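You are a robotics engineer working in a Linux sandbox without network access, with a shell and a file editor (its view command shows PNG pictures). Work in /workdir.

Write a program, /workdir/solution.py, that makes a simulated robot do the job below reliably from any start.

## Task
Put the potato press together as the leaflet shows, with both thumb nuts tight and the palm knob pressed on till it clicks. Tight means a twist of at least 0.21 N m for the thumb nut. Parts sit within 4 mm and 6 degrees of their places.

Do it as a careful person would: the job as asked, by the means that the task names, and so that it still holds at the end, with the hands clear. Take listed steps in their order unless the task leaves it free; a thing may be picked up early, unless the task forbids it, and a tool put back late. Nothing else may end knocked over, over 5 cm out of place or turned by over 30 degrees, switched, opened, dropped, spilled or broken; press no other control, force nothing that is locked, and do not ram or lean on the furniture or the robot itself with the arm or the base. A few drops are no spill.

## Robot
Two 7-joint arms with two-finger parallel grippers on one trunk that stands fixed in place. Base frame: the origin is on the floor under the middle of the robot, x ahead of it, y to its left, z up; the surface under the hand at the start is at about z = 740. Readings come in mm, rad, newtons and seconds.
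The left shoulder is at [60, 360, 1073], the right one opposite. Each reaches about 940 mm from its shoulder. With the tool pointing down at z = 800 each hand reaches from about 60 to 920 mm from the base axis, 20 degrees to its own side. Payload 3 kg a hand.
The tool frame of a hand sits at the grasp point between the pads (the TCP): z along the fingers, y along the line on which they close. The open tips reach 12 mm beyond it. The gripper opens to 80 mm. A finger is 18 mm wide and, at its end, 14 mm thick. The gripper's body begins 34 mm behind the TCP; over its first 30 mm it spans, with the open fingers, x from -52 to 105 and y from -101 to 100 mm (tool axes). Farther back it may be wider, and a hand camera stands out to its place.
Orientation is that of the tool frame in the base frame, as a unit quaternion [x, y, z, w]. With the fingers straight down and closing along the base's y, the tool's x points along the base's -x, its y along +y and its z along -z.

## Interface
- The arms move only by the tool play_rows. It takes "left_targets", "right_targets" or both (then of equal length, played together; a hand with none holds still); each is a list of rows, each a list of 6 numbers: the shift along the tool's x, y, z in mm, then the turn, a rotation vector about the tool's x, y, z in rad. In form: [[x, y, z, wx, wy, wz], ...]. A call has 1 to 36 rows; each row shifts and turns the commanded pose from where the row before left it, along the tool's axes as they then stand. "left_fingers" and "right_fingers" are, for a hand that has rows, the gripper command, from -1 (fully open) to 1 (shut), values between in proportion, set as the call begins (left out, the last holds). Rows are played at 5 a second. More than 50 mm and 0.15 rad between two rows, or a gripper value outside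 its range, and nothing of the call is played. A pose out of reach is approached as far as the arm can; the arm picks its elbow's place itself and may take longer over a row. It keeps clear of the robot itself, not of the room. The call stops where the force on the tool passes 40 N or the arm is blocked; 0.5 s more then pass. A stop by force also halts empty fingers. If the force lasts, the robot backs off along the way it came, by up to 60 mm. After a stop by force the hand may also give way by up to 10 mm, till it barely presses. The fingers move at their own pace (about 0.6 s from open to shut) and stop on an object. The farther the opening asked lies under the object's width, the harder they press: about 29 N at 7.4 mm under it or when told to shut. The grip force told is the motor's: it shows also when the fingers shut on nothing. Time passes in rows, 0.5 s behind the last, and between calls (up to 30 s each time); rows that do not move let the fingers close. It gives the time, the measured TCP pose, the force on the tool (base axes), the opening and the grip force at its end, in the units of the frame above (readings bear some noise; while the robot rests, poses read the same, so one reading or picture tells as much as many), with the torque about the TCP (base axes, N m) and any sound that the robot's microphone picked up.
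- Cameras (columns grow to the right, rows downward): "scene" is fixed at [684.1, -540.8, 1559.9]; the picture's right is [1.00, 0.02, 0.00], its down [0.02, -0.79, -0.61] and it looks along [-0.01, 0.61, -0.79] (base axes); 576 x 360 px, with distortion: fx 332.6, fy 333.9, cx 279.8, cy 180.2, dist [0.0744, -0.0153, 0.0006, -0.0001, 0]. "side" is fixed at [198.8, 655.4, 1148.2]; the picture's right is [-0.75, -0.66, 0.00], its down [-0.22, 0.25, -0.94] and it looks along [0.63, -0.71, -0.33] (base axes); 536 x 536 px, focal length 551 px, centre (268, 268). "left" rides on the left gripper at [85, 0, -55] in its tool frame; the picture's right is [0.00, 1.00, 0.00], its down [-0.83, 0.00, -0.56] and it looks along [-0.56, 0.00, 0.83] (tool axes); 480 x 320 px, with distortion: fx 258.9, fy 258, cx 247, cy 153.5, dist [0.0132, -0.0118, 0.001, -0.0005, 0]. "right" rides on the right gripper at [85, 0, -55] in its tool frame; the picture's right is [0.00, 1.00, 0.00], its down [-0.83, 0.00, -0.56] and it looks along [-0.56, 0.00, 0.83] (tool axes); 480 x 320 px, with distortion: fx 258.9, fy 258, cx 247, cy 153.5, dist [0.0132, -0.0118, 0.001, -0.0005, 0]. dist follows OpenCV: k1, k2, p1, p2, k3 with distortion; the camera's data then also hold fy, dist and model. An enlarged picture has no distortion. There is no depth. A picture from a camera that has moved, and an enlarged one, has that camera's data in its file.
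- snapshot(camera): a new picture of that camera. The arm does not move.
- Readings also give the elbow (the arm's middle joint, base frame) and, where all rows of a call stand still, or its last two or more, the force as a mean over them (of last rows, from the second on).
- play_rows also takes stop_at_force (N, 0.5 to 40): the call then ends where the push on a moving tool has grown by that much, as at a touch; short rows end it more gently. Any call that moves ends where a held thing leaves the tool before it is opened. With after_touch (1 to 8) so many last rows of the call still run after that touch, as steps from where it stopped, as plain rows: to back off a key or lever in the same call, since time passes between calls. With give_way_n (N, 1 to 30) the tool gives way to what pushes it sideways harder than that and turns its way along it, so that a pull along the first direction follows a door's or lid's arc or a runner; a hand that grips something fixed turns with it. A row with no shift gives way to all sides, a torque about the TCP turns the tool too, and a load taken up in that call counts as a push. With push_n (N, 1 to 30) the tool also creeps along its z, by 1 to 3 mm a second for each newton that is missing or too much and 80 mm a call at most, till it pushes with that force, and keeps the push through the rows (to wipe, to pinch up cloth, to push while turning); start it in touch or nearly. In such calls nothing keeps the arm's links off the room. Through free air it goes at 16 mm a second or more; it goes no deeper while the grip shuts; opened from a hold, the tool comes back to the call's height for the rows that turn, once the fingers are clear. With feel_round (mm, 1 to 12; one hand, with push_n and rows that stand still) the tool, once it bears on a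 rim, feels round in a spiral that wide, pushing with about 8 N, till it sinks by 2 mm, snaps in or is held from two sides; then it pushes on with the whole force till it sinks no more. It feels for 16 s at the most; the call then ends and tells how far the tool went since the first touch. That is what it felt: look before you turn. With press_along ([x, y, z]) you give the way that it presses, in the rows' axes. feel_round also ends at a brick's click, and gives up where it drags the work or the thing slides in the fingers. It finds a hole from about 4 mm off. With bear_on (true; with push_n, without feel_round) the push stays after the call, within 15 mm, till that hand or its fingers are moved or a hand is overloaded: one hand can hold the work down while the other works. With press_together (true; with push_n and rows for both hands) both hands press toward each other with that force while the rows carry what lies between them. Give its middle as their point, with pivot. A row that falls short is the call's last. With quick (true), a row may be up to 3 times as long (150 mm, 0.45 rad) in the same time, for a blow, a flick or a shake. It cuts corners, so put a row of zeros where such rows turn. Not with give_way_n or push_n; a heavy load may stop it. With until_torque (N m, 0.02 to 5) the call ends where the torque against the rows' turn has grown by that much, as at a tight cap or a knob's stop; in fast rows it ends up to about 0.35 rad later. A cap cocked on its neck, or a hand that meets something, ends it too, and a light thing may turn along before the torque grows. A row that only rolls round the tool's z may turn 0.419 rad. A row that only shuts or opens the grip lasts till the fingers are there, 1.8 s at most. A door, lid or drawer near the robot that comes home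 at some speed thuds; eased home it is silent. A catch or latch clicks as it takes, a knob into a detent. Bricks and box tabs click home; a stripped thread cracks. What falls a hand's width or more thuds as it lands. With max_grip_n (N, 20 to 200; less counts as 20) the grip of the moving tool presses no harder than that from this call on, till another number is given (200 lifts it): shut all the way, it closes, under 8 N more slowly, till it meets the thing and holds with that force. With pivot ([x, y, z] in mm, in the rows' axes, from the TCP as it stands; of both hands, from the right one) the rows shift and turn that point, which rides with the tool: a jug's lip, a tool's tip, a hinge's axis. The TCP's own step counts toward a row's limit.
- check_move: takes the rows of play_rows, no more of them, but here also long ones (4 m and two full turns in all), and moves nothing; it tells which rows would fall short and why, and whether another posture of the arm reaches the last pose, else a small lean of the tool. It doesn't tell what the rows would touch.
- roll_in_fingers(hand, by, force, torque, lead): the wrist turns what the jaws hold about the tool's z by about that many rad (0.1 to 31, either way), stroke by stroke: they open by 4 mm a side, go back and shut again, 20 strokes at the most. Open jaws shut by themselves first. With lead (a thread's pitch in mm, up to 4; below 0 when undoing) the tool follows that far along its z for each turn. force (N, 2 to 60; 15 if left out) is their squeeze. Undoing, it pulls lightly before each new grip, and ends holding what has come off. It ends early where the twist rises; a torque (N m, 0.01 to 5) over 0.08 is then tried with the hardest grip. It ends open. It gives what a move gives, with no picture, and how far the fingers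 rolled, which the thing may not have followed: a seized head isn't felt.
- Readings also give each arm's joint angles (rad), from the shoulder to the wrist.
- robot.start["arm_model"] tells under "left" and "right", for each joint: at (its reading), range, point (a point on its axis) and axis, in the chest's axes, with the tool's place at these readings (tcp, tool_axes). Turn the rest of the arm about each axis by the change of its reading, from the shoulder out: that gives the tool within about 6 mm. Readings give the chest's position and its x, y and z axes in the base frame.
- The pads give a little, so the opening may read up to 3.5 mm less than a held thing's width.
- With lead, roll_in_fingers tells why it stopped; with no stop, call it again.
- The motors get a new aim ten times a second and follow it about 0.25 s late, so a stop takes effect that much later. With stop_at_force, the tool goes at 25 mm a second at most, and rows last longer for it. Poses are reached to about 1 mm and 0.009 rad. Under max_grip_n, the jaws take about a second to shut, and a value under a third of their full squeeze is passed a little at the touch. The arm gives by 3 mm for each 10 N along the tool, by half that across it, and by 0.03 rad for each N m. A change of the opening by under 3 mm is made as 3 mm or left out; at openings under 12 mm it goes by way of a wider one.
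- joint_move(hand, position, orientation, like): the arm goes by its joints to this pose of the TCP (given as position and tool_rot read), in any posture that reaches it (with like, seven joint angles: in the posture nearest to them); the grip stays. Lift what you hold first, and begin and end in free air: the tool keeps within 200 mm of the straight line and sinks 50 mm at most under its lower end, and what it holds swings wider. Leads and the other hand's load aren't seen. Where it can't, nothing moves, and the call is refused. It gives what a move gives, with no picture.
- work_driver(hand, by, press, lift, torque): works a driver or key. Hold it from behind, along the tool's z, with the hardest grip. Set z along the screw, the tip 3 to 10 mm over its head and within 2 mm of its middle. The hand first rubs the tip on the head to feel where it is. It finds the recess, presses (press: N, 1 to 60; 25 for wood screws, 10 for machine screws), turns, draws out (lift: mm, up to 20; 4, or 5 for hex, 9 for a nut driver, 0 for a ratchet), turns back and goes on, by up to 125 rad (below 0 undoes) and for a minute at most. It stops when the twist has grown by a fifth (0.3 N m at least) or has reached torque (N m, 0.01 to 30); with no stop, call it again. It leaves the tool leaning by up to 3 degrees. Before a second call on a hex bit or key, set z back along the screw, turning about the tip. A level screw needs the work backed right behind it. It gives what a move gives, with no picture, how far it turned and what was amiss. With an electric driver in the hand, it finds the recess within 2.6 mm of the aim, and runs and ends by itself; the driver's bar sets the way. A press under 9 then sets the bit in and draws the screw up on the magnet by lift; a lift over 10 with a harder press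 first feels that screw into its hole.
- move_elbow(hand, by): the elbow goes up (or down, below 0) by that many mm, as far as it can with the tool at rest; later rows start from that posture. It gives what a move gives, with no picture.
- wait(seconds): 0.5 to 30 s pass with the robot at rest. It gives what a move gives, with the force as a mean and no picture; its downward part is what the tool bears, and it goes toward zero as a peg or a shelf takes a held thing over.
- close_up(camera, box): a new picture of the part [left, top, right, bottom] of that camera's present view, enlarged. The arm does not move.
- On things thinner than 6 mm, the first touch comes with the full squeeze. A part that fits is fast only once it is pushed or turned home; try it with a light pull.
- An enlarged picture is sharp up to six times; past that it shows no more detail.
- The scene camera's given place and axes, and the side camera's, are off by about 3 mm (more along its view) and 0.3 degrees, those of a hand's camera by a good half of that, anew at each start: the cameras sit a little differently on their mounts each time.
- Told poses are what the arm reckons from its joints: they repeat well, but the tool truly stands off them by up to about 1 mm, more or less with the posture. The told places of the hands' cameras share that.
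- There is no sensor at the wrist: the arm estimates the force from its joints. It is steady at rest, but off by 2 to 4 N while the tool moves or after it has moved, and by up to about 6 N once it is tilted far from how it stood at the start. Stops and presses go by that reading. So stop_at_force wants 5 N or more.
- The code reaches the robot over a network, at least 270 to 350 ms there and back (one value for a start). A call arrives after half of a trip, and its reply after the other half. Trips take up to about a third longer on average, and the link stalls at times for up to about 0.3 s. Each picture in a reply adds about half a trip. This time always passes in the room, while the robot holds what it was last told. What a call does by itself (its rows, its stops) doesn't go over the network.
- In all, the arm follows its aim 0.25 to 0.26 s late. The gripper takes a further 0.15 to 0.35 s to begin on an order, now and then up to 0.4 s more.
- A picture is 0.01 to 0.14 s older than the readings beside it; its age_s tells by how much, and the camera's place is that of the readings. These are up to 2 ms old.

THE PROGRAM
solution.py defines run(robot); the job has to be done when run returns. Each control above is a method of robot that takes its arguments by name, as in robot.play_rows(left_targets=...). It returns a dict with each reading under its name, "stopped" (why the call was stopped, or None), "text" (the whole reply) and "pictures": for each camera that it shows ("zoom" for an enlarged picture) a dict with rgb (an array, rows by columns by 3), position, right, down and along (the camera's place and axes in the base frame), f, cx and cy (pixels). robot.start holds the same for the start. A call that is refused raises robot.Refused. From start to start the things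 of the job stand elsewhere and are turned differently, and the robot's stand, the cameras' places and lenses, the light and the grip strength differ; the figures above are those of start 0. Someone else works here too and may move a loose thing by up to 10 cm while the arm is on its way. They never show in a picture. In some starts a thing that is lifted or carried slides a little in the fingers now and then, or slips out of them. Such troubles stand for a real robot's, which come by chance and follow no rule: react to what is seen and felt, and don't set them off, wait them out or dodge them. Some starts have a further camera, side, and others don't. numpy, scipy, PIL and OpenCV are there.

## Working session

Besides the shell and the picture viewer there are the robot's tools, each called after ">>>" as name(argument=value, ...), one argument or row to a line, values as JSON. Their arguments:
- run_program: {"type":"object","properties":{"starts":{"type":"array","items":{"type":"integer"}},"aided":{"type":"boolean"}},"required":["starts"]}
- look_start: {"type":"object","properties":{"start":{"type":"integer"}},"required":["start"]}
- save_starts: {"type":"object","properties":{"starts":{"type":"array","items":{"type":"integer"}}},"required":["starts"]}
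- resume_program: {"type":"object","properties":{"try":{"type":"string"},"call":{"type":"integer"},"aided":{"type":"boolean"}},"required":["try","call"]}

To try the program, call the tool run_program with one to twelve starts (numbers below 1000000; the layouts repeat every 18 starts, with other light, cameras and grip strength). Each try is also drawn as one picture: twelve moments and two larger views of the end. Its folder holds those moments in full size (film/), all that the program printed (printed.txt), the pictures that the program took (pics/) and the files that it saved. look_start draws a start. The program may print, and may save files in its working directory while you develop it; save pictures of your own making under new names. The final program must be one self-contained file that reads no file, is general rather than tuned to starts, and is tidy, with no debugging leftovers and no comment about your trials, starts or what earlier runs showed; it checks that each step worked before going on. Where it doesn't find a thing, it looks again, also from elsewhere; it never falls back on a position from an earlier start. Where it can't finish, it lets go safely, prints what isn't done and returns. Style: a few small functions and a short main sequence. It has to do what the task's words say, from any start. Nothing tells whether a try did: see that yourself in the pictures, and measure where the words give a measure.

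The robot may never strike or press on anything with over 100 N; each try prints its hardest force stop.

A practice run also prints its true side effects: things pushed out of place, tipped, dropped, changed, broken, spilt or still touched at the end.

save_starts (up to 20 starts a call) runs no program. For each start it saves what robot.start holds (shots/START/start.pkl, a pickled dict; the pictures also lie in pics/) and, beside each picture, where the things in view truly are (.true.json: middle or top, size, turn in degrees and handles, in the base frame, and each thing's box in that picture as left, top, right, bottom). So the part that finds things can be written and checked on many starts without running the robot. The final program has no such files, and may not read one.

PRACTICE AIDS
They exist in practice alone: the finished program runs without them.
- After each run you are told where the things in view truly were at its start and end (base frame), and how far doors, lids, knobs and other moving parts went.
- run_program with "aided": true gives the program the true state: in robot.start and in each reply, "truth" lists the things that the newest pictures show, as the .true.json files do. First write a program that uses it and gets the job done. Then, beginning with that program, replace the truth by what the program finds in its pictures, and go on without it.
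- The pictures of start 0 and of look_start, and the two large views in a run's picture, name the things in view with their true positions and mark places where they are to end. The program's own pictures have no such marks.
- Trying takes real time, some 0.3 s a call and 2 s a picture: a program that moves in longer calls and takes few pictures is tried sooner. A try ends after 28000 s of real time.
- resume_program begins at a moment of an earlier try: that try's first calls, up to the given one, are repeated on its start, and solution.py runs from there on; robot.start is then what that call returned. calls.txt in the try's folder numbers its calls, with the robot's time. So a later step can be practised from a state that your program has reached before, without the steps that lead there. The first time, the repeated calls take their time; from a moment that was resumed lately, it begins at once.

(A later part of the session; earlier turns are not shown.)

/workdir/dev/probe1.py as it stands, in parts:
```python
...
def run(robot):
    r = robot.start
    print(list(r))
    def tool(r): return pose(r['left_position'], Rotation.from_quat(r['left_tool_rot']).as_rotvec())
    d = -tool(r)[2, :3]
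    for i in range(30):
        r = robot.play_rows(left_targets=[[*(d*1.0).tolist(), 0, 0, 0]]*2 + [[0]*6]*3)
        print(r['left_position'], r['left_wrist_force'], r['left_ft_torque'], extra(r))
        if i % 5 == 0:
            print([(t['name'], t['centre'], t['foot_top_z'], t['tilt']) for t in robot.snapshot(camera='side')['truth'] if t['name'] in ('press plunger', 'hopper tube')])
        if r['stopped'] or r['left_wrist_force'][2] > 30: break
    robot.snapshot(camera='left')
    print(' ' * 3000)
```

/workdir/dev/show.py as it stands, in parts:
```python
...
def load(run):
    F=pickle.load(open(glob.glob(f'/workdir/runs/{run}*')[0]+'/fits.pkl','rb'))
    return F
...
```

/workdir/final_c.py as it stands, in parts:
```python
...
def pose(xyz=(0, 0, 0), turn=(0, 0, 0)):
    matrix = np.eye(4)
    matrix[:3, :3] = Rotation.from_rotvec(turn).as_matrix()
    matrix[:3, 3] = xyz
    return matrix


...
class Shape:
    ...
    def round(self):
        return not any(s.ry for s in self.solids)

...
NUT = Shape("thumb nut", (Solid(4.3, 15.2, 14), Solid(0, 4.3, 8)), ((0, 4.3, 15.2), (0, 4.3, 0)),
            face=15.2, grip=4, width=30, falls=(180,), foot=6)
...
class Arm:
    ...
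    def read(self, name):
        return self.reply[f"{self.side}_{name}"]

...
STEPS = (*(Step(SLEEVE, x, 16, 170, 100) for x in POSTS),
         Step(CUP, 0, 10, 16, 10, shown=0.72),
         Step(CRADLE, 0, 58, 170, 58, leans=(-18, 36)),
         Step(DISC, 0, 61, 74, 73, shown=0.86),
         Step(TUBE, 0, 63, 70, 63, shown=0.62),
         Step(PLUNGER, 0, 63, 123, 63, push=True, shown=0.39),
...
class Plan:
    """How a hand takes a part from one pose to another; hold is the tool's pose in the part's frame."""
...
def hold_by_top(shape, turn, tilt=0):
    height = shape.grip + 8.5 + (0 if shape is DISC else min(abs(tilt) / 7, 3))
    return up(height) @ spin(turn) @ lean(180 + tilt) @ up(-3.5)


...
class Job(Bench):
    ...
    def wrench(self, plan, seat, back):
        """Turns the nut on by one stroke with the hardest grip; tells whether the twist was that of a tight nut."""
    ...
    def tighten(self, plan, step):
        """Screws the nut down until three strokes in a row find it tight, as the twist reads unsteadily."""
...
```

```bash
cd /workdir; head -c 1500 runs/041_start108/calls.txt; echo; grep -n -i 'force\b\|stopp' runs/041_start108/calls.txt | grep -v stop_at_force | head -20; echo; cat runs/041_start108/printed.txt | head -20; ls runs/041_start108/film; df -h /workdir | tail -1
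```

```text
1 2.2 s joint_move
2 5.7 s play_rows
3 6.0 s snapshot
4 9.7 s play_rows
5 10.0 s snapshot
6 14.1 s play_rows
7 14.4 s snapshot
8 18.1 s play_rows
9 18.4 s snapshot
10 26.1 s play_rows
11 26.5 s snapshot
12 31.9 s play_rows
13 32.2 s snapshot
14 37.7 s play_rows
15 38.0 s snapshot
16 40.2 s play_rows
17 43.4 s joint_move
18 46.7 s play_rows
19 47.0 s snapshot
20 50.6 s play_rows
21 51.0 s snapshot
22 55.1 s play_rows
23 55.4 s snapshot
24 59.1 s play_rows
25 59.4 s snapshot
26 65.9 s play_rows
27 66.2 s snapshot
28 71.7 s play_rows
29 72.0 s snapshot
30 77.5 s play_rows
31 77.8 s snapshot
32 112.9 s play_rows
33 113.2 s close_up
34 115.4 s play_rows
35 117.2 s play_rows
36 119.5 s play_rows
37 119.9 s close_up
38 125.9 s play_rows
39 127.3 s play_rows
40 127.7 s close_up
41 128.2 s snapshot
42 128.8 s close_up
43 130.4 s play_rows
44 131.8 s play_rows
45 135.9 s play_rows
46 137.2 s play_rows
47 139.7 s play_rows
48 141.3 s play_rows
49 145.4 s play_rows
50 145.8 s close_up
51 155.8 s play_rows
52 156.2 s close_up
53 158.4 s play_rows
54 160.3 s play_rows
55 162.2 s play_rows
56 162.6 s close_up
57 167.8 s play_rows
58 169.2 s play_rows
59 169.6 s close_up
60 170.1 s snapshot
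61 170.6 s close_up
62 172.3 s play_rows
63 173.7 s play_rows
64 177.8 s play_rows
65 179.8 s play_rows
66 181.5 s play_rows
67 184.7 s play_rows
68 185.1 s close_up
69 199.4 s play_rows
70 199.8 s close_up
71 201.5 s play_rows
72 203.5 s play_rows
73 206.0 s play_rows
74 206.3 s close_up
75 214.7 s play_

the thumb nut is not in its place
the buffer ring has shifted in the hand
The potato press is put together.
00_0s.png
01_32s.png
02_72s.png
03_126s.png
04_199s.png
05_255s.png
06_358s.png
07_441s.png
08_703s.png
09_927s.png
10_1227s.png
11_1338s.png
/dev/vda        252G  6.9G   75G   9% /
```

View /workdir/runs/041_start108/film.png

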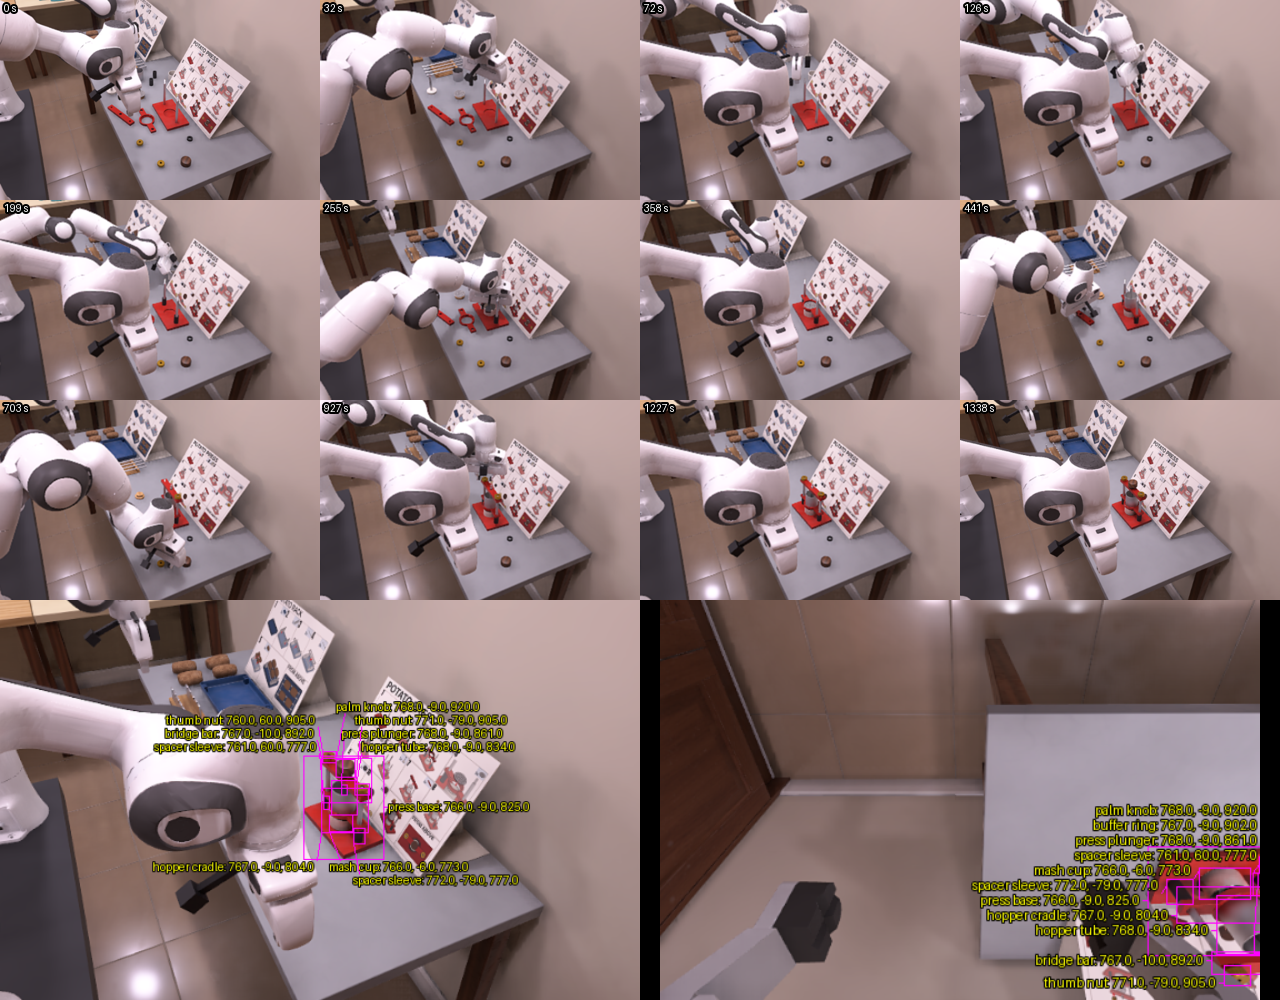

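View /workdir/runs/041_start117/film.png

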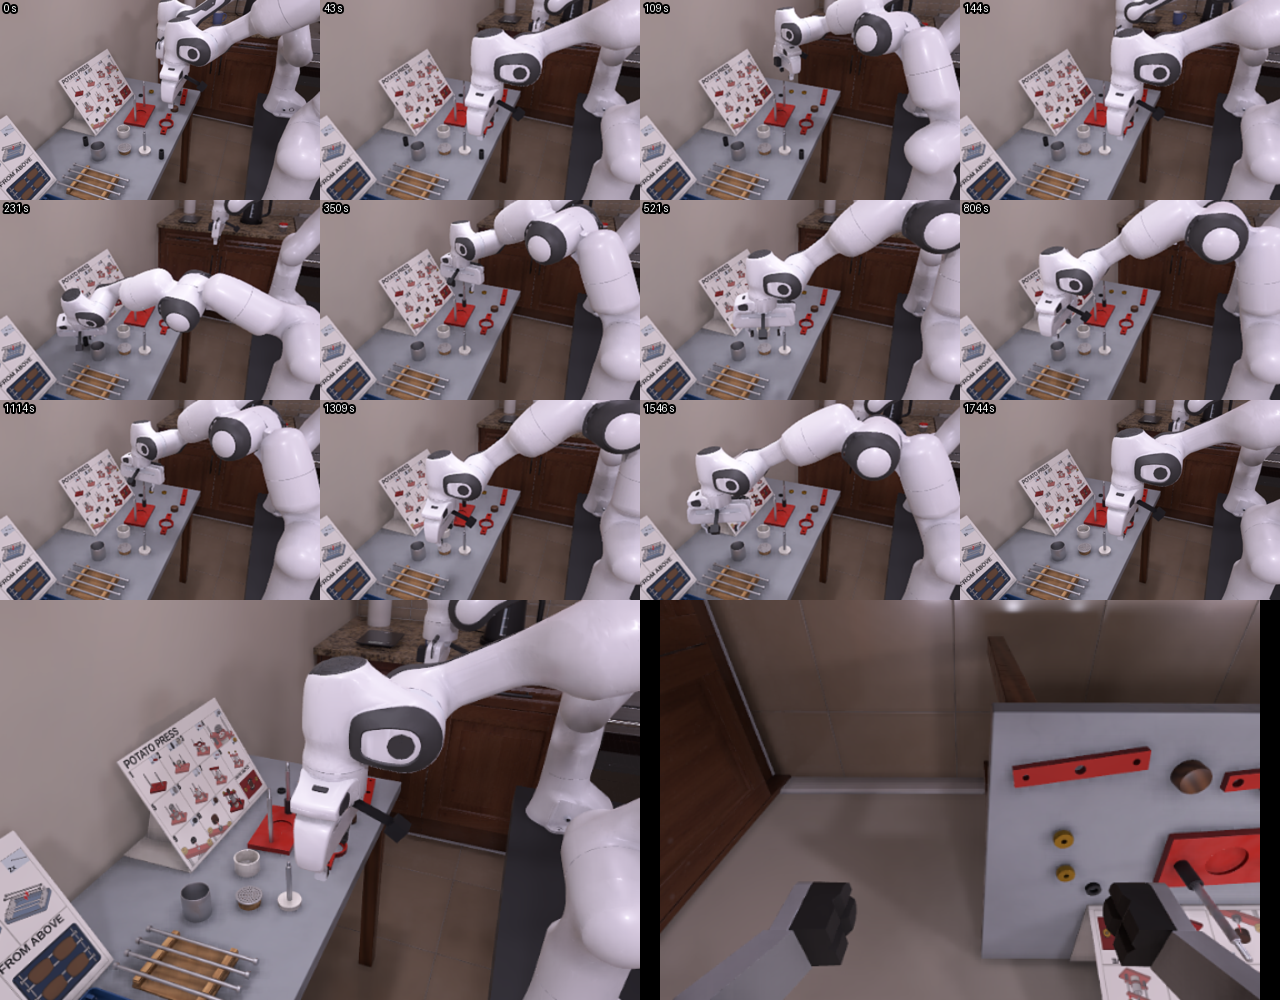

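```bash
cd /workdir; ls -ld --time-style=full-iso final_c.py runs/041_*/film.png runs/041_*/calls.txt | awk '{print $6,$7,$9}'; awk '$2>600 && $2<1010' runs/041_start108/calls.txt | awk '{printf "%s:%s:%s  ", $1,$2,$4} END{print ""}'; cut -d' ' -f4- runs/041_start108/calls.txt | sort | uniq -c
```

```text
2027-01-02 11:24:18.987850511 final_c.py
1970-01-01 00:00:00.000000000 runs/041_start107/calls.txt
1970-01-01 00:00:00.000000000 runs/041_start107/film.png
1970-01-01 00:00:00.000000000 runs/041_start108/calls.txt
1970-01-01 00:00:00.000000000 runs/041_start108/film.png
1970-01-01 00:00:00.000000000 runs/041_start109/calls.txt
1970-01-01 00:00:00.000000000 runs/041_start109/film.png
1970-01-01 00:00:00.000000000 runs/041_start110/calls.txt
1970-01-01 00:00:00.000000000 runs/041_start110/film.png
1970-01-01 00:00:00.000000000 runs/041_start111/calls.txt
1970-01-01 00:00:00.000000000 runs/041_start111/film.png
1970-01-01 00:00:00.000000000 runs/041_start113/calls.txt
1970-01-01 00:00:00.000000000 runs/041_start113/film.png
1970-01-01 00:00:00.000000000 runs/041_start114/calls.txt
1970-01-01 00:00:00.000000000 runs/041_start114/film.png
1970-01-01 00:00:00.000000000 runs/041_start115/calls.txt
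1970-01-01 00:00:00.000000000 runs/041_start115/film.png
1970-01-01 00:00:00.000000000 runs/041_start116/calls.txt
1970-01-01 00:00:00.000000000 runs/041_start116/film.png
1970-01-01 00:00:00.000000000 runs/041_start117/calls.txt
1970-01-01 00:00:00.000000000 runs/041_start117/film.png
217:624.0:roll_in_fingers  218:659.4:roll_in_fingers  219:660.6:play_rows  220:661.9:play_rows  221:664.1:play_rows  222:666.3:play_rows  223:668.8:play_rows  224:670.4:play_rows  225:671.6:play_rows  226:673.9:play_rows  227:675.1:play_rows  228:677.6:play_rows  229:679.2:play_rows  230:680.5:play_rows  231:682.5:play_rows  232:683.8:play_rows  233:686.2:play_rows  234:688.3:play_rows  235:689.7:play_rows  236:693.2:play_rows  237:693.5:close_up  238:702.5:play_rows  239:702.9:close_up  240:704.6:play_rows  241:706.5:play_rows  242:708.5:play_rows  243:708.9:close_up  244:714.0:play_rows  245:715.5:play_rows  246:717.5:play_rows  247:719.5:play_rows  248:722.0:play_rows  249:724.0:play_rows  250:726.3:joint_move  251:732.3:play_rows  252:732.7:close_up  253:734.3:play_rows  254:736.2:play_rows  255:738.3:play_rows  256:738.6:close_up  257:743.4:play_rows  258:744.8:play_rows  259:745.2:close_up  260:745.7:snapshot  261:746.3:close_up  262:747.9:play_rows  263:749.3:play_rows  264:750.8:play_rows  265:752.2:play_rows  266:753.8:play_rows  267:817.8:roll_in_fingers  268:880.0:roll_in_fingers  269:883.2:play_rows  270:884.5:play_rows  271:886.5:play_rows  272:890.0:play_rows  273:927.2:roll_in_fingers  274:929.6:play_rows  275:930.9:play_rows  276:933.0:play_rows  277:934.2:play_rows  278:936.6:play_rows  279:938.3:play_rows  280:939.5:play_rows  281:941.6:play_rows  282:943.1:play_rows  283:945.6:play_rows  284:946.8:play_rows  285:948.3:play_rows  286:950.5:play_rows  287:952.0:play_rows  288:954.4:play_rows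  289:956.5:play_rows  290:958.0:play_rows  291:961.5:play_rows  292:961.8:close_up  293:966.9:play_rows  294:967.2:close_up  295:975.0:play_rows  296:975.3:close_up  297:977.5:play_rows  298:979.1:play_rows  299:980.6:play_rows  300:983.5:joint_move  301:987.2:play_rows  302:987.5:snapshot  303:991.2:play_rows  304:991.5:snapshot  305:995.5:play_rows  306:995.9:snapshot  307:999.5:play_rows  308:999.9:snapshot  309:1002.8:joint_move  310:1006.0:play_rows  311:1006.4:snapshot  
     80 close_up
     12 joint_move
    297 play_rows
      7 roll_in_fingers
     42 snapshot
```

```bash
cd /workdir; stat -c '%z %n' runs/041_* runs/041_start117/film.png runs/040_start20 runs/036_start98; ls -lt --time-style=full-iso /tmp/bash_jobs.*/ | head -8; cd runs/041_start108/pics; ls | tr '\n' ' ' | cut -c1-3000
```

```text
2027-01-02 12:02:03.773621692 +0000 runs/041_start107
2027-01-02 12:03:21.581625412 +0000 runs/041_start108
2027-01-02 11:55:56.669604143 +0000 runs/041_start109
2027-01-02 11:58:19.433610968 +0000 runs/041_start110
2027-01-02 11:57:42.101609183 +0000 runs/041_start111
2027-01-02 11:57:01.629607248 +0000 runs/041_start113
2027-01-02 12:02:13.841622174 +0000 runs/041_start114
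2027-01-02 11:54:02.521598686 +0000 runs/041_start115
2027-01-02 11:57:09.045607603 +0000 runs/041_start116
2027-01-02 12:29:23.897700101 +0000 runs/041_start117
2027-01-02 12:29:23.721700092 +0000 runs/041_start117/film.png
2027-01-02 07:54:00.528910180 +0000 runs/040_start20
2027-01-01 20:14:34.730903951 +0000 runs/036_start98
total 8
drwx------ 2 agent agent 4096 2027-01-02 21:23:19.666661616 +0000 a84af2f6d9df
drwxr-xr-x 2 agent agent 4096 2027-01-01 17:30:21.798432919 +0000 6f7426884e97
000_left.json 000_left.png 000_right.json 000_right.png 000_scene.json 000_scene.png 000_side.json 000_side.png 004_right.json 004_right.png 006_right.json 006_right.png 009_right.json 009_right.png 011_right.json 011_right.png 014_right.json 014_right.png 017_right.json 017_right.png 020_right.json 020_right.png 025_left.json 025_left.png 028_left.json 028_left.png 030_left.json 030_left.png 033_left.json 033_left.png 036_left.json 036_left.png 039_left.json 039_left.png 042_left.json 042_left.png 045_zoom.json 045_zoom.png 050_zoom.json 050_zoom.png 054_zoom.json 054_zoom.png 055_left.json 055_left.png 056_zoom.json 056_zoom.png 066_zoom.json 066_zoom.png 069_zoom.json 069_zoom.png 073_zoom.json 073_zoom.png 077_zoom.json 077_zoom.png 078_left.json 078_left.png 079_zoom.json 079_zoom.png 087_zoom.json 087_zoom.png 090_zoom.json 090_zoom.png 094_zoom.json 094_zoom.png 105_zoom.json 105_zoom.png 110_zoom.json 110_zoom.png 113_zoom.json 113_zoom.png 114_right.json 114_right.png 115_zoom.json 115_zoom.png 125_zoom.json 125_zoom.png 128_zoom.json 128_zoom.png 132_zoom.json 132_zoom.png 135_zoom.json 135_zoom.png 136_right.json 136_right.png 137_zoom.json 137_zoom.png 138_zoom.json 138_zoom.png 147_zoom.json 147_zoom.png 152_zoom.json 152_zoom.png 156_zoom.json 156_zoom.png 159_zoom.json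 159_zoom.png 160_left.json 160_left.png 161_zoom.json 161_zoom.png 171_zoom.json 171_zoom.png 174_zoom.json 174_zoom.png 178_zoom.json 178_zoom.png 181_zoom.json 181_zoom.png 182_left.json 182_left.png 183_zoom.json 183_zoom.png 191_zoom.json 191_zoom.png 193_zoom.json 193_zoom.png 198_zoom.json 198_zoom.png 201_zoom.json 201_zoom.png 202_left.json 202_left.png 203_zoom.json 203_zoom.png 211_zoom.json 211_zoom.png 215_zoom.json 215_zoom.png 220_zoom.json 220_zoom.png 223_zoom.json 223_zoom.png 224_right.json 224_right.png 225_zoom.json 225_zoom.png 226_zoom.json 226_zoom.png 236_zoom.json 236_zoom.png 238_zoom.json 238_zoom.png 242_zoom.json 242_zoom.png 246_zoom.json 246_zoom.png 247_right.json 247_right.png 248_zoom.json 248_zoom.png 276_zoom.json 276_zoom.png 279_zoom.json 279_zoom.png 283_zoom.json 283_zoom.png 292_zoom.json 292_zoom.png 296_zoom.json 296_zoom.png 300_zoom.json 300_zoom.png 301_left.json 301_left.png 302_zoom.json 302_zoom.png 336_zoom.json 336_zoom.png 338_zoom.json 338_zoom.png 340_zoom.json 340_zoom.png 347_right.json 347_right.png 349_right.json 349_right.png 351_right.json 351_right.png 353_right.json 353_right.png 356_left.json 356_left.png 358_left.json 358_left.png 360_left.json 360_left.png 362_left.json 362_left.png 364_zoom.json 364_zoom.png 367_zoom.json 367_zoom.png 369_zoom.json 369_zoom.png 371_zoom.json 371_zoom.png 375_zoom.json 375_zoom.png 396_zoom.json 396_zoom.png 400_zoom.json 400_zoom.png 406_zoom.json 406_zoom.png 409_zoom.json 409_zoom.png 418_right.json 418_right.png 420_right.json 420_right.png 422_right.json 422_right.png 424_right.json 424_right.png 427_left.json 427_left.png 429_left.json 429_left.png 431_left.json 4
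```

```bash
cd /workdir; cat > solution.py <<'E'
import pickle
def show(tag, r):
    print('==', tag, {k: v for k, v in r.items() if k not in ('pictures', 'truth', 'text', 'arm_model') and not k.startswith(('right', 'chest'))})
    print('   text:', r['text'][:700].replace('\n', ' | '))
    for t in r.get('truth') or ():
        if t['name'] in ('press base', 'thumb nut', 'mash cup'): print('   ', t)
def run(robot):
    show('start', robot.start)
    r = robot.roll_in_fingers(hand='left', by=25, force=15, torque=0.26, lead=1.25)
    show('roll', r)
    show('look', robot.snapshot(camera='left'))
    show('scene', robot.snapshot(camera='scene'))
E
for s in 107 108 109 110 111 113 114 115 116; do echo == $s; awk '{d=$2-p; p=$2} $4=="roll_in_fingers"{printf "\n  R%d(%.0f)", $1,d; n=5; next} n>0{printf " %.1f", d; n--} END{print ""}' runs/041_start$s/calls.txt; done
```

```text
== 107

  R242(64)
  R243(64) 2.5 1.2 2.0 3.9
  R248(34) 1.2 1.2 2.0 1.5 2.4
  R296(66)
  R297(63) 3.2 1.3 2.0 3.4
  R302(53) 1.2 1.3 2.1 1.2 2.4
  R312(62) 3.4 1.2 2.2 1.1 2.5
== 108

  R216(66)
  R217(62)
  R218(35) 1.2 1.3 2.2 2.2 2.5
  R267(64)
  R268(62) 3.2 1.3 2.0 3.5
  R273(37) 2.4 1.3 2.1 1.2 2.4
  R330(56) 1.9 1.2 2.5 1.3 2.4
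== 109

  R243(66)
  R244(65) 2.4 1.2 2.0 3.4
  R249(26) 1.2 1.2 2.0 1.1 2.4
  R298(65)
  R299(64) 3.2 1.2 2.0 5.1 2.4
  R309(15) 1.6 1.2 2.0 1.1 2.4
== 110

  R261(66)
  R262(65)
  R263(38) 1.4 1.2 2.1 1.2 2.5
  R313(65)
  R314(64)
  R315(47) 2.5 1.2 2.1 1.2 2.5
== 111

  R262(65)
  R263(64) 2.5 1.2 2.5 3.5
  R268(33) 1.2 1.2 2.0 2.3 2.5
  R315(65)
  R316(66)
  R317(35) 1.9 1.2 2.2 2.2 2.4
== 113

  R229(65)
  R230(64) 2.4 1.3 2.1 3.8
  R235(37) 1.3 1.2 2.1 1.2 2.4
  R282(68)
  R283(64)
  R284(46) 1.5 1.3 2.3 1.4 2.4
== 114

  R337(64)
  R338(64)
  R339(36) 1.2 1.2 1.9 1.1 2.4
  R388(66)
  R389(62) 3.2 1.2 2.0 4.0 2.4
  R399(15) 1.6 1.2 2.0 1.1 2.4
== 115

  R211(68)
  R212(64)
  R213(36) 1.3 1.2 2.1 2.1 2.4
  R249(68)
  R250(66)
  R251(36) 2.1 1.2 2.2 1.2 2.5
== 116

  R214(66)
  R215(65) 2.5 1.4 2.1 3.5
  R220(52) 2.4 1.3 2.0 1.9 2.4
  R267(67)
  R268(66)
  R269(58) 1.5 1.2 2.1 1.6 2.4
```

>>> resume_program(
  try="041_start108",
  call=267,
  aided=true,
)

```text
start 108: the program ran to its end; ended at 881 s after 3 calls; force stops 0; side effects: none; picture: runs/042_start108/film.png
truly, at the start (base frame, mm): press base middle [756.0, -17.0, 825.0], turned -93.0 degrees; mash cup middle [918.0, 254.0, 759.0], turned 116.0 degrees; spacer sleeve middle [826.0, 310.0, 761.0], turned -58.0 degrees; spacer sleeve middle [778.0, 251.0, 761.0], turned -17.0 degrees; hopper cradle middle [640.0, -5.0, 746.0], turned -92.0 degrees; ricing disc middle [679.0, 180.0, 761.0], turned -100.0 degrees; hopper tube middle [734.0, 335.0, 770.0], turned 166.0 degrees; press plunger middle [558.0, 280.0, 797.0], turned -28.0 degrees; bridge bar middle [539.0, 81.0, 746.0], turned -70.0 degrees; buffer ring middle [764.0, -192.0, 744.0], turned 172.0 degrees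; thumb nut middle [555.0, -126.0, 747.0], turned 96.0 degrees; thumb nut middle [589.0, -263.0, 747.0], turned 53.0 degrees; palm knob middle [683.0, -296.0, 752.0], turned -140.0 degrees; disc rest middle [679.0, 180.0, 750.0], turned -100.0 degrees; rack rod middle [695.0, 413.0, 762.0], turned 0.0 degrees; rack rod middle [695.0, 446.0, 762.0], turned 0.0 degrees
truly, at the end (base frame, mm): press base middle [755.0, -17.0, 825.0], turned -93.0 degrees; mash cup middle [754.0, -17.0, 769.0], turned 117.0 degrees; spacer sleeve middle [759.0, 53.0, 777.0], turned -77.0 degrees; spacer sleeve middle [751.0, -87.0, 777.0], turned -118.0 degrees; hopper cradle middle [756.0, -17.0, 804.0], turned -93.0 degrees; ricing disc middle [756.0, -18.0, 802.0], turned -112.0 degrees; hopper tube middle [756.0, -16.0, 833.0], turned 119.0 degrees; press plunger middle [757.0, -17.0, 861.0], turned -45.0 degrees; bridge bar middle [756.0, -16.0, 892.0], turned -93.0 degrees; buffer ring middle [764.0, -192.0, 744.0], turned 172.0 degrees; thumb nut middle [751.0, -87.0, 905.0], turned 75.0 degrees; thumb nut middle [759.0, 53.0, 906.0], turned -89.0 degrees; palm knob middle [683.0, -296.0, 752.0], turned -140.0 degrees; press leaflet middle [936.0, -20.0, 873.0], turned -90.0 degrees; disc rest middle [679.0, 180.0, 750.0], turned -100.0 degrees; rack rod middle [695.0, 413.0, 762.0], turned 0.0 degrees
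eft_tool_rot: [0.925, -0.379, 0.006, 0.004] | left_wrist_force: [-1.2, 0.5, 0.8] | left_mean force: [-1.17, 0.4, 0.78] | left_ft_torque: [-0.03, -0.21, 0.19] | left_gripper_width: 44.7 | left_finger_force: 0.0 | left_joint angles: [0.04, 0.949, 0.604, 1.157, -0.517, 1.168, -3.283] | left_elbow: [354.1, 300.7, 1202.1] | right_position: [430.0, -420.2, 1059.8] | right_tool_rot: [0.001, 1.0, 0.0, -0.001] | right_wrist_force: [1.1, 0.0, 1.1] | right_mean force: [1.06, -0.02, 1.11] | right_ft_torque: [0.18, 0.15, -0.02] | right_gripper_width: 44.2 | right_finger_force: 0.1 | right_joint angles: [-0.045, -0.527, -0.108, 2.62, -0.063, 1.049, -0.106] | right_elbow: [-28.0, -365.1, 1
    {'name': 'press base', 'centre': [755.0, -17.0, 825.0], 'size': [190.0, 110.0, 170.0], 'yaw': -93.0, 'tilt': 0, 'foot_top_z': [740.0, 910.0]}
    {'name': 'mash cup', 'centre': [754.0, -17.0, 769.0], 'size': [60.0, 60.0, 38.0], 'yaw': 117.0, 'tilt': 0, 'foot_top_z': [750.0, 788.0]}
    {'name': 'thumb nut', 'centre': [751.0, -87.0, 905.0], 'size': [30.0, 30.0, 15.0], 'yaw': 75.0, 'tilt': 0, 'foot_top_z': [898.0, 913.0]}
    {'name': 'thumb nut', 'centre': [759.0, 53.0, 906.0], 'size': [30.0, 30.0, 15.0], 'yaw': -89.0, 'tilt': 0, 'foot_top_z': [899.0, 914.0]}
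== look {'stopped': None, 'taken': ''}
   text: taken
    {'name': 'press base', 'centre': [755.0, -17.0, 825.0], 'size': [190.0, 110.0, 170.0], 'yaw': -93.0, 'tilt': 0, 'foot_top_z': [740.0, 910.0]}
    {'name': 'mash cup', 'centre': [754.0, -17.0, 769.0], 'size': [60.0, 60.0, 38.0], 'yaw': 117.0, 'tilt': 0, 'foot_top_z': [750.0, 788.0]}
    {'name': 'thumb nut', 'centre': [751.0, -87.0, 905.0], 'size': [30.0, 30.0, 15.0], 'yaw': 75.0, 'tilt': 0, 'foot_top_z': [898.0, 913.0]}
    {'name': 'thumb nut', 'centre': [759.0, 53.0, 906.0], 'size': [30.0, 30.0, 15.0], 'yaw': -89.0, 'tilt': 0, 'foot_top_z': [899.0, 914.0]}
== scene {'stopped': None, 'taken': ''}
   text: taken
    {'name': 'press base', 'centre': [755.0, -17.0, 825.0], 'size': [190.0, 110.0, 170.0], 'yaw': -93.0, 'tilt': 0, 'foot_top_z': [740.0, 910.0]}
    {'name': 'mash cup', 'centre': [754.0, -17.0, 769.0], 'size': [60.0, 60.0, 38.0], 'yaw': 117.0, 'tilt': 0, 'foot_top_z': [750.0, 788.0]}
    {'name': 'thumb nut', 'centre': [751.0, -87.0, 905.0], 'size': [30.0, 30.0, 15.0], 'yaw': 75.0, 'tilt': 0, 'foot_top_z': [898.0, 913.0]}
    {'name': 'thumb nut', 'centre': [759.0, 53.0, 906.0], 'size': [30.0, 30.0, 15.0], 'yaw': -89.0, 'tilt': 0, 'foot_top_z': [899.0, 914.0]}
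```

```bash
cd /workdir; cp final_c.py solution.py; cut -c1-1300 runs/042_start108/printed.txt | head -14; python3 - <<'E'
import pickle,glob
s=pickle.load(open(sorted(glob.glob('/workdir/shots/*/start.pkl'))[0],'rb'))
for side in ('left','right'): print(side, s['arm_model'][side]['range'])
E
```

```text
== start {'stopped': None, 'time': 817.8, 'left_position': [759.5, 52.0, 917.9], 'left_tool_rot': [0.927, -0.375, 0.007, -0.004], 'left_wrist_force': [-1.6, 1.8, 0.7], 'left_mean force': [-1.61, 1.63, 0.15], 'left_ft_torque': [-0.31, -0.17, 0.26], 'left_gripper_width': 44.9, 'left_finger_force': 0.1, 'left_joint angles': [0.052, 0.944, 0.59, 1.154, -0.522, 1.171, -3.271], 'left_elbow': [353.2, 299.0, 1203.1], 'fingers rolled': 18.85, 'strokes': 7}
   text: time: 817.8 | left_position: [759.5, 52.0, 917.9] | left_tool_rot: [0.927, -0.375, 0.007, -0.004] | left_wrist_force: [-1.6, 1.8, 0.7] | left_mean force: [-1.61, 1.63, 0.15] | left_ft_torque: [-0.31, -0.17, 0.26] | left_gripper_width: 44.9 | left_finger_force: 0.1 | left_joint angles: [0.052, 0.944, 0.59, 1.154, -0.522, 1.171, -3.271] | left_elbow: [353.2, 299.0, 1203.1] | right_position: [430.0, -420.2, 1059.8] | right_tool_rot: [0.001, 1.0, 0.0, -0.001] | right_wrist_force: [0.7, 0.4, 1.1] | right_mean force: [0.69, 0.39, 1.13] | right_ft_torque: [0.02, 0.1, 0.06] | right_gripper_width: 44.2 | right_finger_force: 0.1 | right_joint angles: [-0.045, -0.527, -0.108, 2.62, -0.063, 1.049, -0.106] | right_elbow: [-28.0, -365.1, 13
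    {'name': 'press base', 'centre': [756.0, -17.0, 825.0], 'size': [190.0, 110.0, 170.0], 'yaw': -93.0, 'tilt': 0, 'foot_top_z': [740.0, 910.0]}
    {'name': 'mash cup', 'centre': [755.0, -17.0, 769.0], 'size': [60.0, 60.0, 38.0], 'yaw': 117.0, 'tilt': 0, 'foot_top_z': [750.0, 788.0]}
    {'name': 'thumb nut', 'centre': [752.0, -87.0, 905.0], 'size': [30.0, 30.0, 15.0], 'yaw': 74.0, 'tilt': 0, 'foot_top_z': [898.0, 913.0]}
    {'name': 'thumb nut', 'centre': [760.0, 53.0, 909.0], 'size': [30.0, 30.0, 15.0], 'yaw': 91.0, 'tilt': 0, 'foot_top_z': [902.0, 917.0]}
== roll {'stopped': None, 'time': 880.0, 'left_position': [758.9, 52.7, 916.2], 'left_tool_rot': [0.925, -0.379, 0.006, 0.004], 'left_wrist_force': [-1.2, 0.5, 0.8], 'left_mean force': [-1.17, 0.4, 0.78], 'left_ft_torque': [-0.03, -0.21, 0.19], 'left_gripper_width': 44.7, 'left_finger_force': 0.0, 'left_joint angles': [0.04, 0.949, 0.604, 1.157, -0.517, 1.168, -3.283], 'left_elbow': [354.1, 300.7, 1202.1], 'fingers rolled': 15.708, 'strokes': 6}
   text: time: 880.0 | left_position: [758.9, 52.7, 916.2] | left_tool_rot: [0.925, -0.379, 0.006, 0.004] | left_wrist_force: [-1.2, 0.5, 0.8] | left_mean force: [-1.17, 0.4, 0.78] | left_ft_torque: [-0.03, -0.21, 0.19] | left_gripper_width: 44.7 | left_finger_force: 0.0 | left_joint angles: [0.04, 0.949, 0.604, 1.157, -0.517, 1.168, -3.283] | left_elbow: [354.1, 300.7, 1202.1] | right_position: [430.0, -420.2, 1059.8] | right_tool_rot: [0.001, 1.0, 0.0, -0.001] | right_wrist_force: [1.1, 0.0, 1.1] | right_mean force: [1.06, -0.02, 1.11] | right_ft_torque: [0.18, 0.15, -0.02] | right_gripper_width: 44.2 | right_finger_force: 0.1 | right_joint angles: [-0.045, -0.527, -0.108, 2.62, -0.063, 1.049, -0.106] | right_elbow: [-28.0, -365.1, 1
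    {'name': 'press base', 'centre': [755.0, -17.0, 825.0], 'size': [190.0, 110.0, 170.0], 'yaw': -93.0, 'tilt': 0, 'foot_top_z': [740.0, 910.0]}
    {'name': 'mash cup', 'centre': [754.0, -17.0, 769.0], 'size': [60.0, 60.0, 38.0], 'yaw': 117.0, 'tilt': 0, 'foot_top_z': [750.0, 788.0]}
    {'name': 'thumb nut', 'centre': [751.0, -87.0, 905.0], 'size': [30.0, 30.0, 15.0], 'yaw': 75.0, 'tilt': 0, 'foot_top_z': [898.0, 913.0]}
    {'name': 'thumb nut', 'centre': [759.0, 53.0, 906.0], 'size': [30.0, 30.0, 15.0], 'yaw': -89.0, 'tilt': 0, 'foot_top_z': [899.0, 914.0]}
== look {'stopped': None, 'taken': ''}
   text: taken
left [[-2.86234, 2.86234], [-1.72788, 1.72788], [-2.86234, 2.86234], [0.10472, 3.03687], [-2.86234, 2.86234], [-0.57596, 3.12414], [-3.64774, 2.07694]]
right [[-2.86234, 2.86234], [-1.72788, 1.72788], [-2.86234, 2.86234], [0.10472, 3.03687], [-2.86234, 2.86234], [-0.57596, 3.12414], [-3.64774, 2.07694]]
```

```bash
cd /workdir; cat > dev/t_108.py <<'E'

class _Spy:
    def __init__(self, robot):
        self._r, self.n = robot, 267
        self.start = {**robot.start}
    def __getattr__(self, name):
        f = getattr(self._r, name)
        if name == 'Refused': return f
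        def call(**kw):
            r = f(**kw); self.n += 1
            tr = [(t['centre'], t['yaw']) for t in r.get('truth') or () if t['name'] == 'press base' or t['name'] == 'thumb nut' and t['centre'][1] > 0]
            if 'time' in r:
                rows = kw.get('left_targets', [])
                print(self.n, name, len(rows), np.round(np.sum(rows, 0), 2).tolist() if rows else '', r['time'], r['left_position'], r['left_wrist_force'], r['left_ft_torque'][2], r['left_gripper_width'], np.round(r['left_joint angles'], 2).tolist(), tr, r['stopped'], r.get('heard', ''), r.get('fingers rolled', ''))
            return r
        return call
def run(robot):
    spy = _Spy(robot)
    arm = Arm.__new__(Arm)
    arm.robot, arm.side, arm.sign, arm.reply = spy, 'left', 1, robot.start
    arm.shoulder = np.array([60, 360, 1073.]); arm.aim = arm.tool
    job = Job.__new__(Job); job.robot = spy
    plan = Plan(0, arm, hold_by_top(NUT, 0))
    job.tool_for = lambda *a: pose((759.3, 52.4, 915.6))
    try: job.tighten(plan, STEPS[8])
    except Setback as e: print(e)
    print(' ' * 3000)
E
cat final_c.py dev/t_108.py > solution.py
```

```text
(no output)
```

>>> resume_program(
  try="041_start108",
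  call=267,
  aided=true,
)

```text
start 108: the program ran to its end; ended at 934 s after 21 calls; force stops 0; side effects: press nut1 is still touched; picture: runs/043_start108/film.png
truly, at the start (base frame, mm): press base middle [756.0, -17.0, 825.0], turned -93.0 degrees; mash cup middle [918.0, 254.0, 759.0], turned 116.0 degrees; spacer sleeve middle [826.0, 310.0, 761.0], turned -58.0 degrees; spacer sleeve middle [778.0, 251.0, 761.0], turned -17.0 degrees; hopper cradle middle [640.0, -5.0, 746.0], turned -92.0 degrees; ricing disc middle [679.0, 180.0, 761.0], turned -100.0 degrees; hopper tube middle [734.0, 335.0, 770.0], turned 166.0 degrees; press plunger middle [558.0, 280.0, 797.0], turned -28.0 degrees; bridge bar middle [539.0, 81.0, 746.0], turned -70.0 degrees; buffer ring middle [764.0, -192.0, 744.0], turned 172.0 degrees; thumb nut middle [555.0, -126.0, 747.0], turned 96.0 degrees; thumb nut middle [589.0, -263.0, 747.0], turned 53.0 degrees; palm knob middle [683.0, -296.0, 752.0], turned -140.0 degrees; disc rest middle [679.0, 180.0, 750.0], turned -100.0 degrees; rack rod middle [695.0, 413.0, 762.0], turned 0.0 degrees; rack rod middle [695.0, 446.0, 762.0], turned 0.0 degrees
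truly, at the end (base frame, mm): press base middle [755.0, -17.0, 825.0], turned -93.0 degrees; mash cup middle [754.0, -17.0, 769.0], turned 117.0 degrees; spacer sleeve middle [759.0, 53.0, 777.0], turned -77.0 degrees; spacer sleeve middle [751.0, -87.0, 777.0], turned -118.0 degrees; hopper cradle middle [756.0, -17.0, 804.0], turned -93.0 degrees; hopper tube middle [756.0, -16.0, 833.0], turned 119.0 degrees; press plunger middle [757.0, -16.0, 861.0], turned -45.0 degrees; bridge bar middle [756.0, -16.0, 892.0], turned -93.0 degrees; buffer ring middle [764.0, -192.0, 744.0], turned 172.0 degrees; thumb nut middle [752.0, -87.0, 905.0], turned 75.0 degrees; thumb nut middle [759.0, 53.0, 905.0], turned 72.0 degrees; palm knob middle [683.0, -296.0, 752.0], turned -140.0 degrees; press leaflet middle [936.0, -20.0, 873.0], turned -90.0 degrees; disc rest middle [679.0, 180.0, 750.0], turned -100.0 degrees; rack rod middle [695.0, 413.0, 762.0], turned 0.0 degrees; rack rod middle [695.0, 446.0, 762.0], turned 0.0 degrees
```

```bash
cd /workdir; cp final_c.py solution.py; cut -c1-420 runs/043_start108/printed.txt | head -50
```

```text
268 roll_in_fingers 0  880.0 [758.9, 52.7, 916.2] [-1.2, 0.5, 0.8] 0.19 44.7 [0.04, 0.95, 0.6, 1.16, -0.52, 1.17, -3.28] [([755.0, -17.0, 825.0], -93.0), ([759.0, 53.0, 906.0], -89.0)] None  15.708
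269 play_rows 12 [0.0, 0.0, 0.0, 0.0, 0.0, -4.18] 883.2 [758.7, 53.1, 915.7] [-0.5, 0.6, 0.8] 0.13 44.7 [0.46, 0.85, -0.07, 1.18, 0.06, 1.1, 0.66] [([755.0, -17.0, 825.0], -93.0), ([759.0, 53.0, 906.0], -89.0)] None  
270 play_rows 2 [-0.39, -0.83, 0.11, -0.0, -0.0, -0.0] 884.5 [759.4, 51.9, 915.8] [-0.7, 0.4, 0.6] 0.13 44.7 [0.46, 0.86, -0.07, 1.17, 0.06, 1.1, 0.66] [([755.0, -17.0, 825.0], -93.0), ([759.0, 53.0, 906.0], -89.0)] None  
271 play_rows 4 [0.0, 0.0, 0.0, 0.0, 0.0, 0.0] 886.6 [758.9, 52.6, 915.7] [-1.4, 2.0, 1.0] 0.17 28.6 [0.46, 0.86, -0.07, 1.17, 0.06, 1.1, 0.66] [([755.0, -17.0, 825.0], -93.0), ([759.0, 53.0, 906.0], -89.0)] None  
272 play_rows 13 [0.0, 0.0, 0.0, 0.0, 0.0, 1.2] 890.0 [758.8, 52.4, 915.5] [0.6, 2.0, 0.5] 0.15 28.6 [0.32, 0.86, 0.14, 1.18, -0.11, 1.1, -0.47] [([755.0, -17.0, 825.0], -93.0), ([759.0, 53.0, 906.0], -158.0)] None  
273 roll_in_fingers 0  905.9 [759.5, 53.3, 914.8] [-1.1, 1.2, 1.4] 0.16 44.9 [0.2, 0.89, 0.33, 1.16, -0.28, 1.13, -1.6] [([755.0, -17.0, 825.0], -93.0), ([759.0, 53.0, 905.0], 74.0)] the twist at the wrist rose to the torque asked for  1.868
274 play_rows 8 [0.0, 0.0, 0.0, 0.0, 0.0, -2.5] 908.3 [759.4, 52.9, 915.0] [-0.1, 1.9, 0.9] 0.14 44.9 [0.46, 0.86, -0.08, 1.16, 0.06, 1.11, 0.75] [([755.0, -17.0, 825.0], -93.0), ([759.0, 53.0, 905.0], 74.0)] None  
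275 play_rows 2 [0.27, -0.43, -0.6, 0.0, 0.0, -0.0] 909.6 [759.4, 53.0, 915.0] [-0.1, 2.0, 0.8] 0.14 44.9 [0.46, 0.86, -0.08, 1.16, 0.06, 1.11, 0.75] [([755.0, -17.0, 825.0], -93.0), ([759.0, 53.0, 905.0], 74.0)] None  
276 play_rows 4 [0.0, 0.0, 0.0, 0.0, 0.0, 0.0] 911.6 [759.3, 52.7, 915.1] [0.2, 1.3, 0.5] 0.04 29.2 [0.46, 0.86, -0.08, 1.16, 0.06, 1.11, 0.75] [([755.0, -17.0, 825.0], -93.0), ([759.0, 53.0, 905.0], 74.0)] None  
277 play_rows 13 [0.0, 0.0, 0.0, 0.0, 0.0, 1.2] 912.8 [758.9, 52.5, 915.1] [-2.1, 0.8, 1.8] 0.1 29.4 [0.46, 0.86, -0.07, 1.16, 0.06, 1.11, 0.72] [([755.0, -17.0, 825.0], -93.0), ([759.0, 53.0, 905.0], 74.0)] stopped in row 2 (left hand): the torque grew by the amount asked; the commanded pose is now the measured one  
278 play_rows 8 [0.0, 0.0, 0.0, 0.0, 0.0, 0.65] 915.3 [759.1, 52.4, 915.1] [-2.8, 2.0, 0.4] 0.37 29.4 [0.39, 0.86, 0.04, 1.17, -0.04, 1.11, 0.11] [([755.0, -17.0, 825.0], -93.0), ([759.0, 53.0, 905.0], 72.0)] None  
279 play_rows 4 [0.0, 0.0, 0.0, 0.0, 0.0, -0.94] 917.0 [759.1, 52.7, 915.2] [-1.5, 1.2, 0.7] 0.24 44.4 [0.49, 0.87, -0.12, 1.16, 0.09, 1.11, 1.0] [([755.0, -17.0, 825.0], -93.0), ([759.0, 53.0, 905.0], 72.0)] None  
280 play_rows 2 [0.01, -0.36, -0.4, 0.0, -0.0, -0.0] 918.2 [759.1, 52.7, 915.2] [-1.6, 1.2, 0.8] 0.26 44.4 [0.49, 0.87, -0.12, 1.16, 0.09, 1.11, 0.99] [([755.0, -17.0, 825.0], -93.0), ([759.0, 53.0, 905.0], 72.0)] None  
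281 play_rows 4 [0.0, 0.0, 0.0, 0.0, 0.0, 0.0] 920.3 [759.1, 52.7, 915.2] [-0.4, 1.2, 0.7] 0.16 29.2 [0.49, 0.87, -0.12, 1.16, 0.09, 1.11, 0.99] [([755.0, -17.0, 825.0], -93.0), ([759.0, 53.0, 905.0], 72.0)] None  
282 play_rows 13 [0.0, 0.0, 0.0, 0.0, 0.0, 1.2] 921.8 [758.9, 52.5, 915.2] [-1.7, 0.3, 1.2] 0.11 28.6 [0.47, 0.86, -0.09, 1.16, 0.07, 1.11, 0.83] [([755.0, -17.0, 825.0], -93.0), ([759.0, 53.0, 905.0], 72.0)] stopped in row 4 (left hand): the torque grew by the amount asked; the commanded pose is now the measured one  
283 play_rows 8 [0.0, 0.0, 0.0, 0.0, 0.0, 0.65] 924.2 [758.9, 52.5, 915.2] [-0.7, 1.4, 0.8] 0.43 29.1 [0.4, 0.86, 0.02, 1.17, -0.02, 1.11, 0.23] [([755.0, -17.0, 825.0], -93.0), ([759.0, 53.0, 905.0], 71.0)] None  
284 play_rows 4 [0.0, 0.0, 0.0, 0.0, 0.0, -0.97] 925.9 [758.9, 52.6, 915.4] [-1.0, 1.8, 0.4] 0.18 44.1 [0.5, 0.87, -0.13, 1.16, 0.11, 1.12, 1.14] [([755.0, -17.0, 825.0], -93.0), ([759.0, 53.0, 905.0], 73.0)] None  
285 play_rows 2 [-0.15, -0.42, -0.2, 0.0, 0.0, 0.0] 927.1 [758.8, 52.5, 915.3] [-1.0, 1.5, 0.5] 0.19 44.1 [0.5, 0.87, -0.13, 1.16, 0.11, 1.12, 1.13] [([755.0, -17.0, 825.0], -93.0), ([759.0, 53.0, 905.0], 73.0)] None  
286 play_rows 4 [0.0, 0.0, 0.0, 0.0, 0.0, 0.0] 929.2 [758.8, 52.5, 915.3] [-2.1, 2.2, 1.0] 0.22 29.4 [0.5, 0.87, -0.13, 1.16, 0.11, 1.12, 1.13] [([755.0, -17.0, 825.0], -93.0), ([759.0, 53.0, 905.0], 73.0)] None  
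287 play_rows 13 [0.0, 0.0, 0.0, 0.0, 0.0, 1.2] 931.5 [759.4, 52.8, 915.3] [0.1, 0.9, -0.2] 0.25 28.6 [0.47, 0.87, -0.08, 1.16, 0.06, 1.12, 0.85] [([755.0, -17.0, 825.0], -93.0), ([759.0, 53.0, 905.0], 73.0)] stopped in row 5 (left hand): the torque grew by the amount asked; the commanded pose is now the measured one  
288 play_rows 8 [0.0, 0.0, 0.0, 0.0, 0.0, 0.65] 934.0 [759.1, 52.5, 915.3] [0.0, 1.3, 1.8] 0.41 29.1 [0.4, 0.86, 0.03, 1.17, -0.02, 1.11, 0.25] [([755.0, -17.0, 825.0], -93.0), ([759.0, 53.0, 905.0], 72.0)] None  
                                                                                                                                                                                                                                                                                                                                                                                                                                    
```

```bash
cd /workdir; python3 - <<'E'
s=open('dev/t_108.py').read()
s=s.replace("robot, 267","robot, 273").replace("""    try: job.tighten(plan, STEPS[8])
""","""    r = robot.start
    print({k: v for k, v in r.items() if k not in ('pictures', 'truth', 'text', 'arm_model') and not k.startswith(('right', 'chest'))})
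    print([(t['name'], t['centre'], t['yaw'], t['tilt']) for t in r['truth'] if t['name'] in ('press base', 'thumb nut', 'mash cup')])
    try: print([job.wrench(plan, np.array((759.3, 52.4, 915.6)), back) for back in (0.9, 1.05, 1.2)])
""")
open('dev/t_108b.py','w').write(s)
E
cat final_c.py dev/t_108b.py > solution.py
```

```text
(no output)
```

>>> resume_program(
  try="041_start108",
  call=273,
  aided=true,
)

```text
start 108: the program ran to its end; ended at 956 s after 15 calls; force stops 0; side effects: press nut1 is still touched; picture: runs/044_start108/film.png
truly, at the start (base frame, mm): press base middle [756.0, -17.0, 825.0], turned -93.0 degrees; mash cup middle [918.0, 254.0, 759.0], turned 116.0 degrees; spacer sleeve middle [826.0, 310.0, 761.0], turned -58.0 degrees; spacer sleeve middle [778.0, 251.0, 761.0], turned -17.0 degrees; hopper cradle middle [640.0, -5.0, 746.0], turned -92.0 degrees; ricing disc middle [679.0, 180.0, 761.0], turned -100.0 degrees; hopper tube middle [734.0, 335.0, 770.0], turned 166.0 degrees; press plunger middle [558.0, 280.0, 797.0], turned -28.0 degrees; bridge bar middle [539.0, 81.0, 746.0], turned -70.0 degrees; buffer ring middle [764.0, -192.0, 744.0], turned 172.0 degrees; thumb nut middle [555.0, -126.0, 747.0], turned 96.0 degrees; thumb nut middle [589.0, -263.0, 747.0], turned 53.0 degrees; palm knob middle [683.0, -296.0, 752.0], turned -140.0 degrees; disc rest middle [679.0, 180.0, 750.0], turned -100.0 degrees; rack rod middle [695.0, 413.0, 762.0], turned 0.0 degrees; rack rod middle [695.0, 446.0, 762.0], turned 0.0 degrees
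truly, at the end (base frame, mm): press base middle [755.0, -17.0, 825.0], turned -93.0 degrees; mash cup middle [754.0, -17.0, 769.0], turned 117.0 degrees; spacer sleeve middle [759.0, 53.0, 777.0], turned -77.0 degrees; spacer sleeve middle [751.0, -87.0, 777.0], turned -118.0 degrees; hopper cradle middle [756.0, -17.0, 804.0], turned -93.0 degrees; hopper tube middle [757.0, -17.0, 833.0], turned 118.0 degrees; press plunger middle [757.0, -17.0, 861.0], turned -45.0 degrees; bridge bar middle [756.0, -16.0, 892.0], turned -93.0 degrees; buffer ring middle [764.0, -192.0, 744.0], turned 172.0 degrees; thumb nut middle [751.0, -87.0, 905.0], turned 75.0 degrees; thumb nut middle [759.0, 53.0, 905.0], turned 71.0 degrees; palm knob middle [683.0, -296.0, 752.0], turned -140.0 degrees; press leaflet middle [936.0, -20.0, 873.0], turned -90.0 degrees; disc rest middle [679.0, 180.0, 750.0], turned -100.0 degrees; rack rod middle [695.0, 413.0, 762.0], turned 0.0 degrees; rack rod middle [695.0, 446.0, 762.0], turned 0.0 degrees
```

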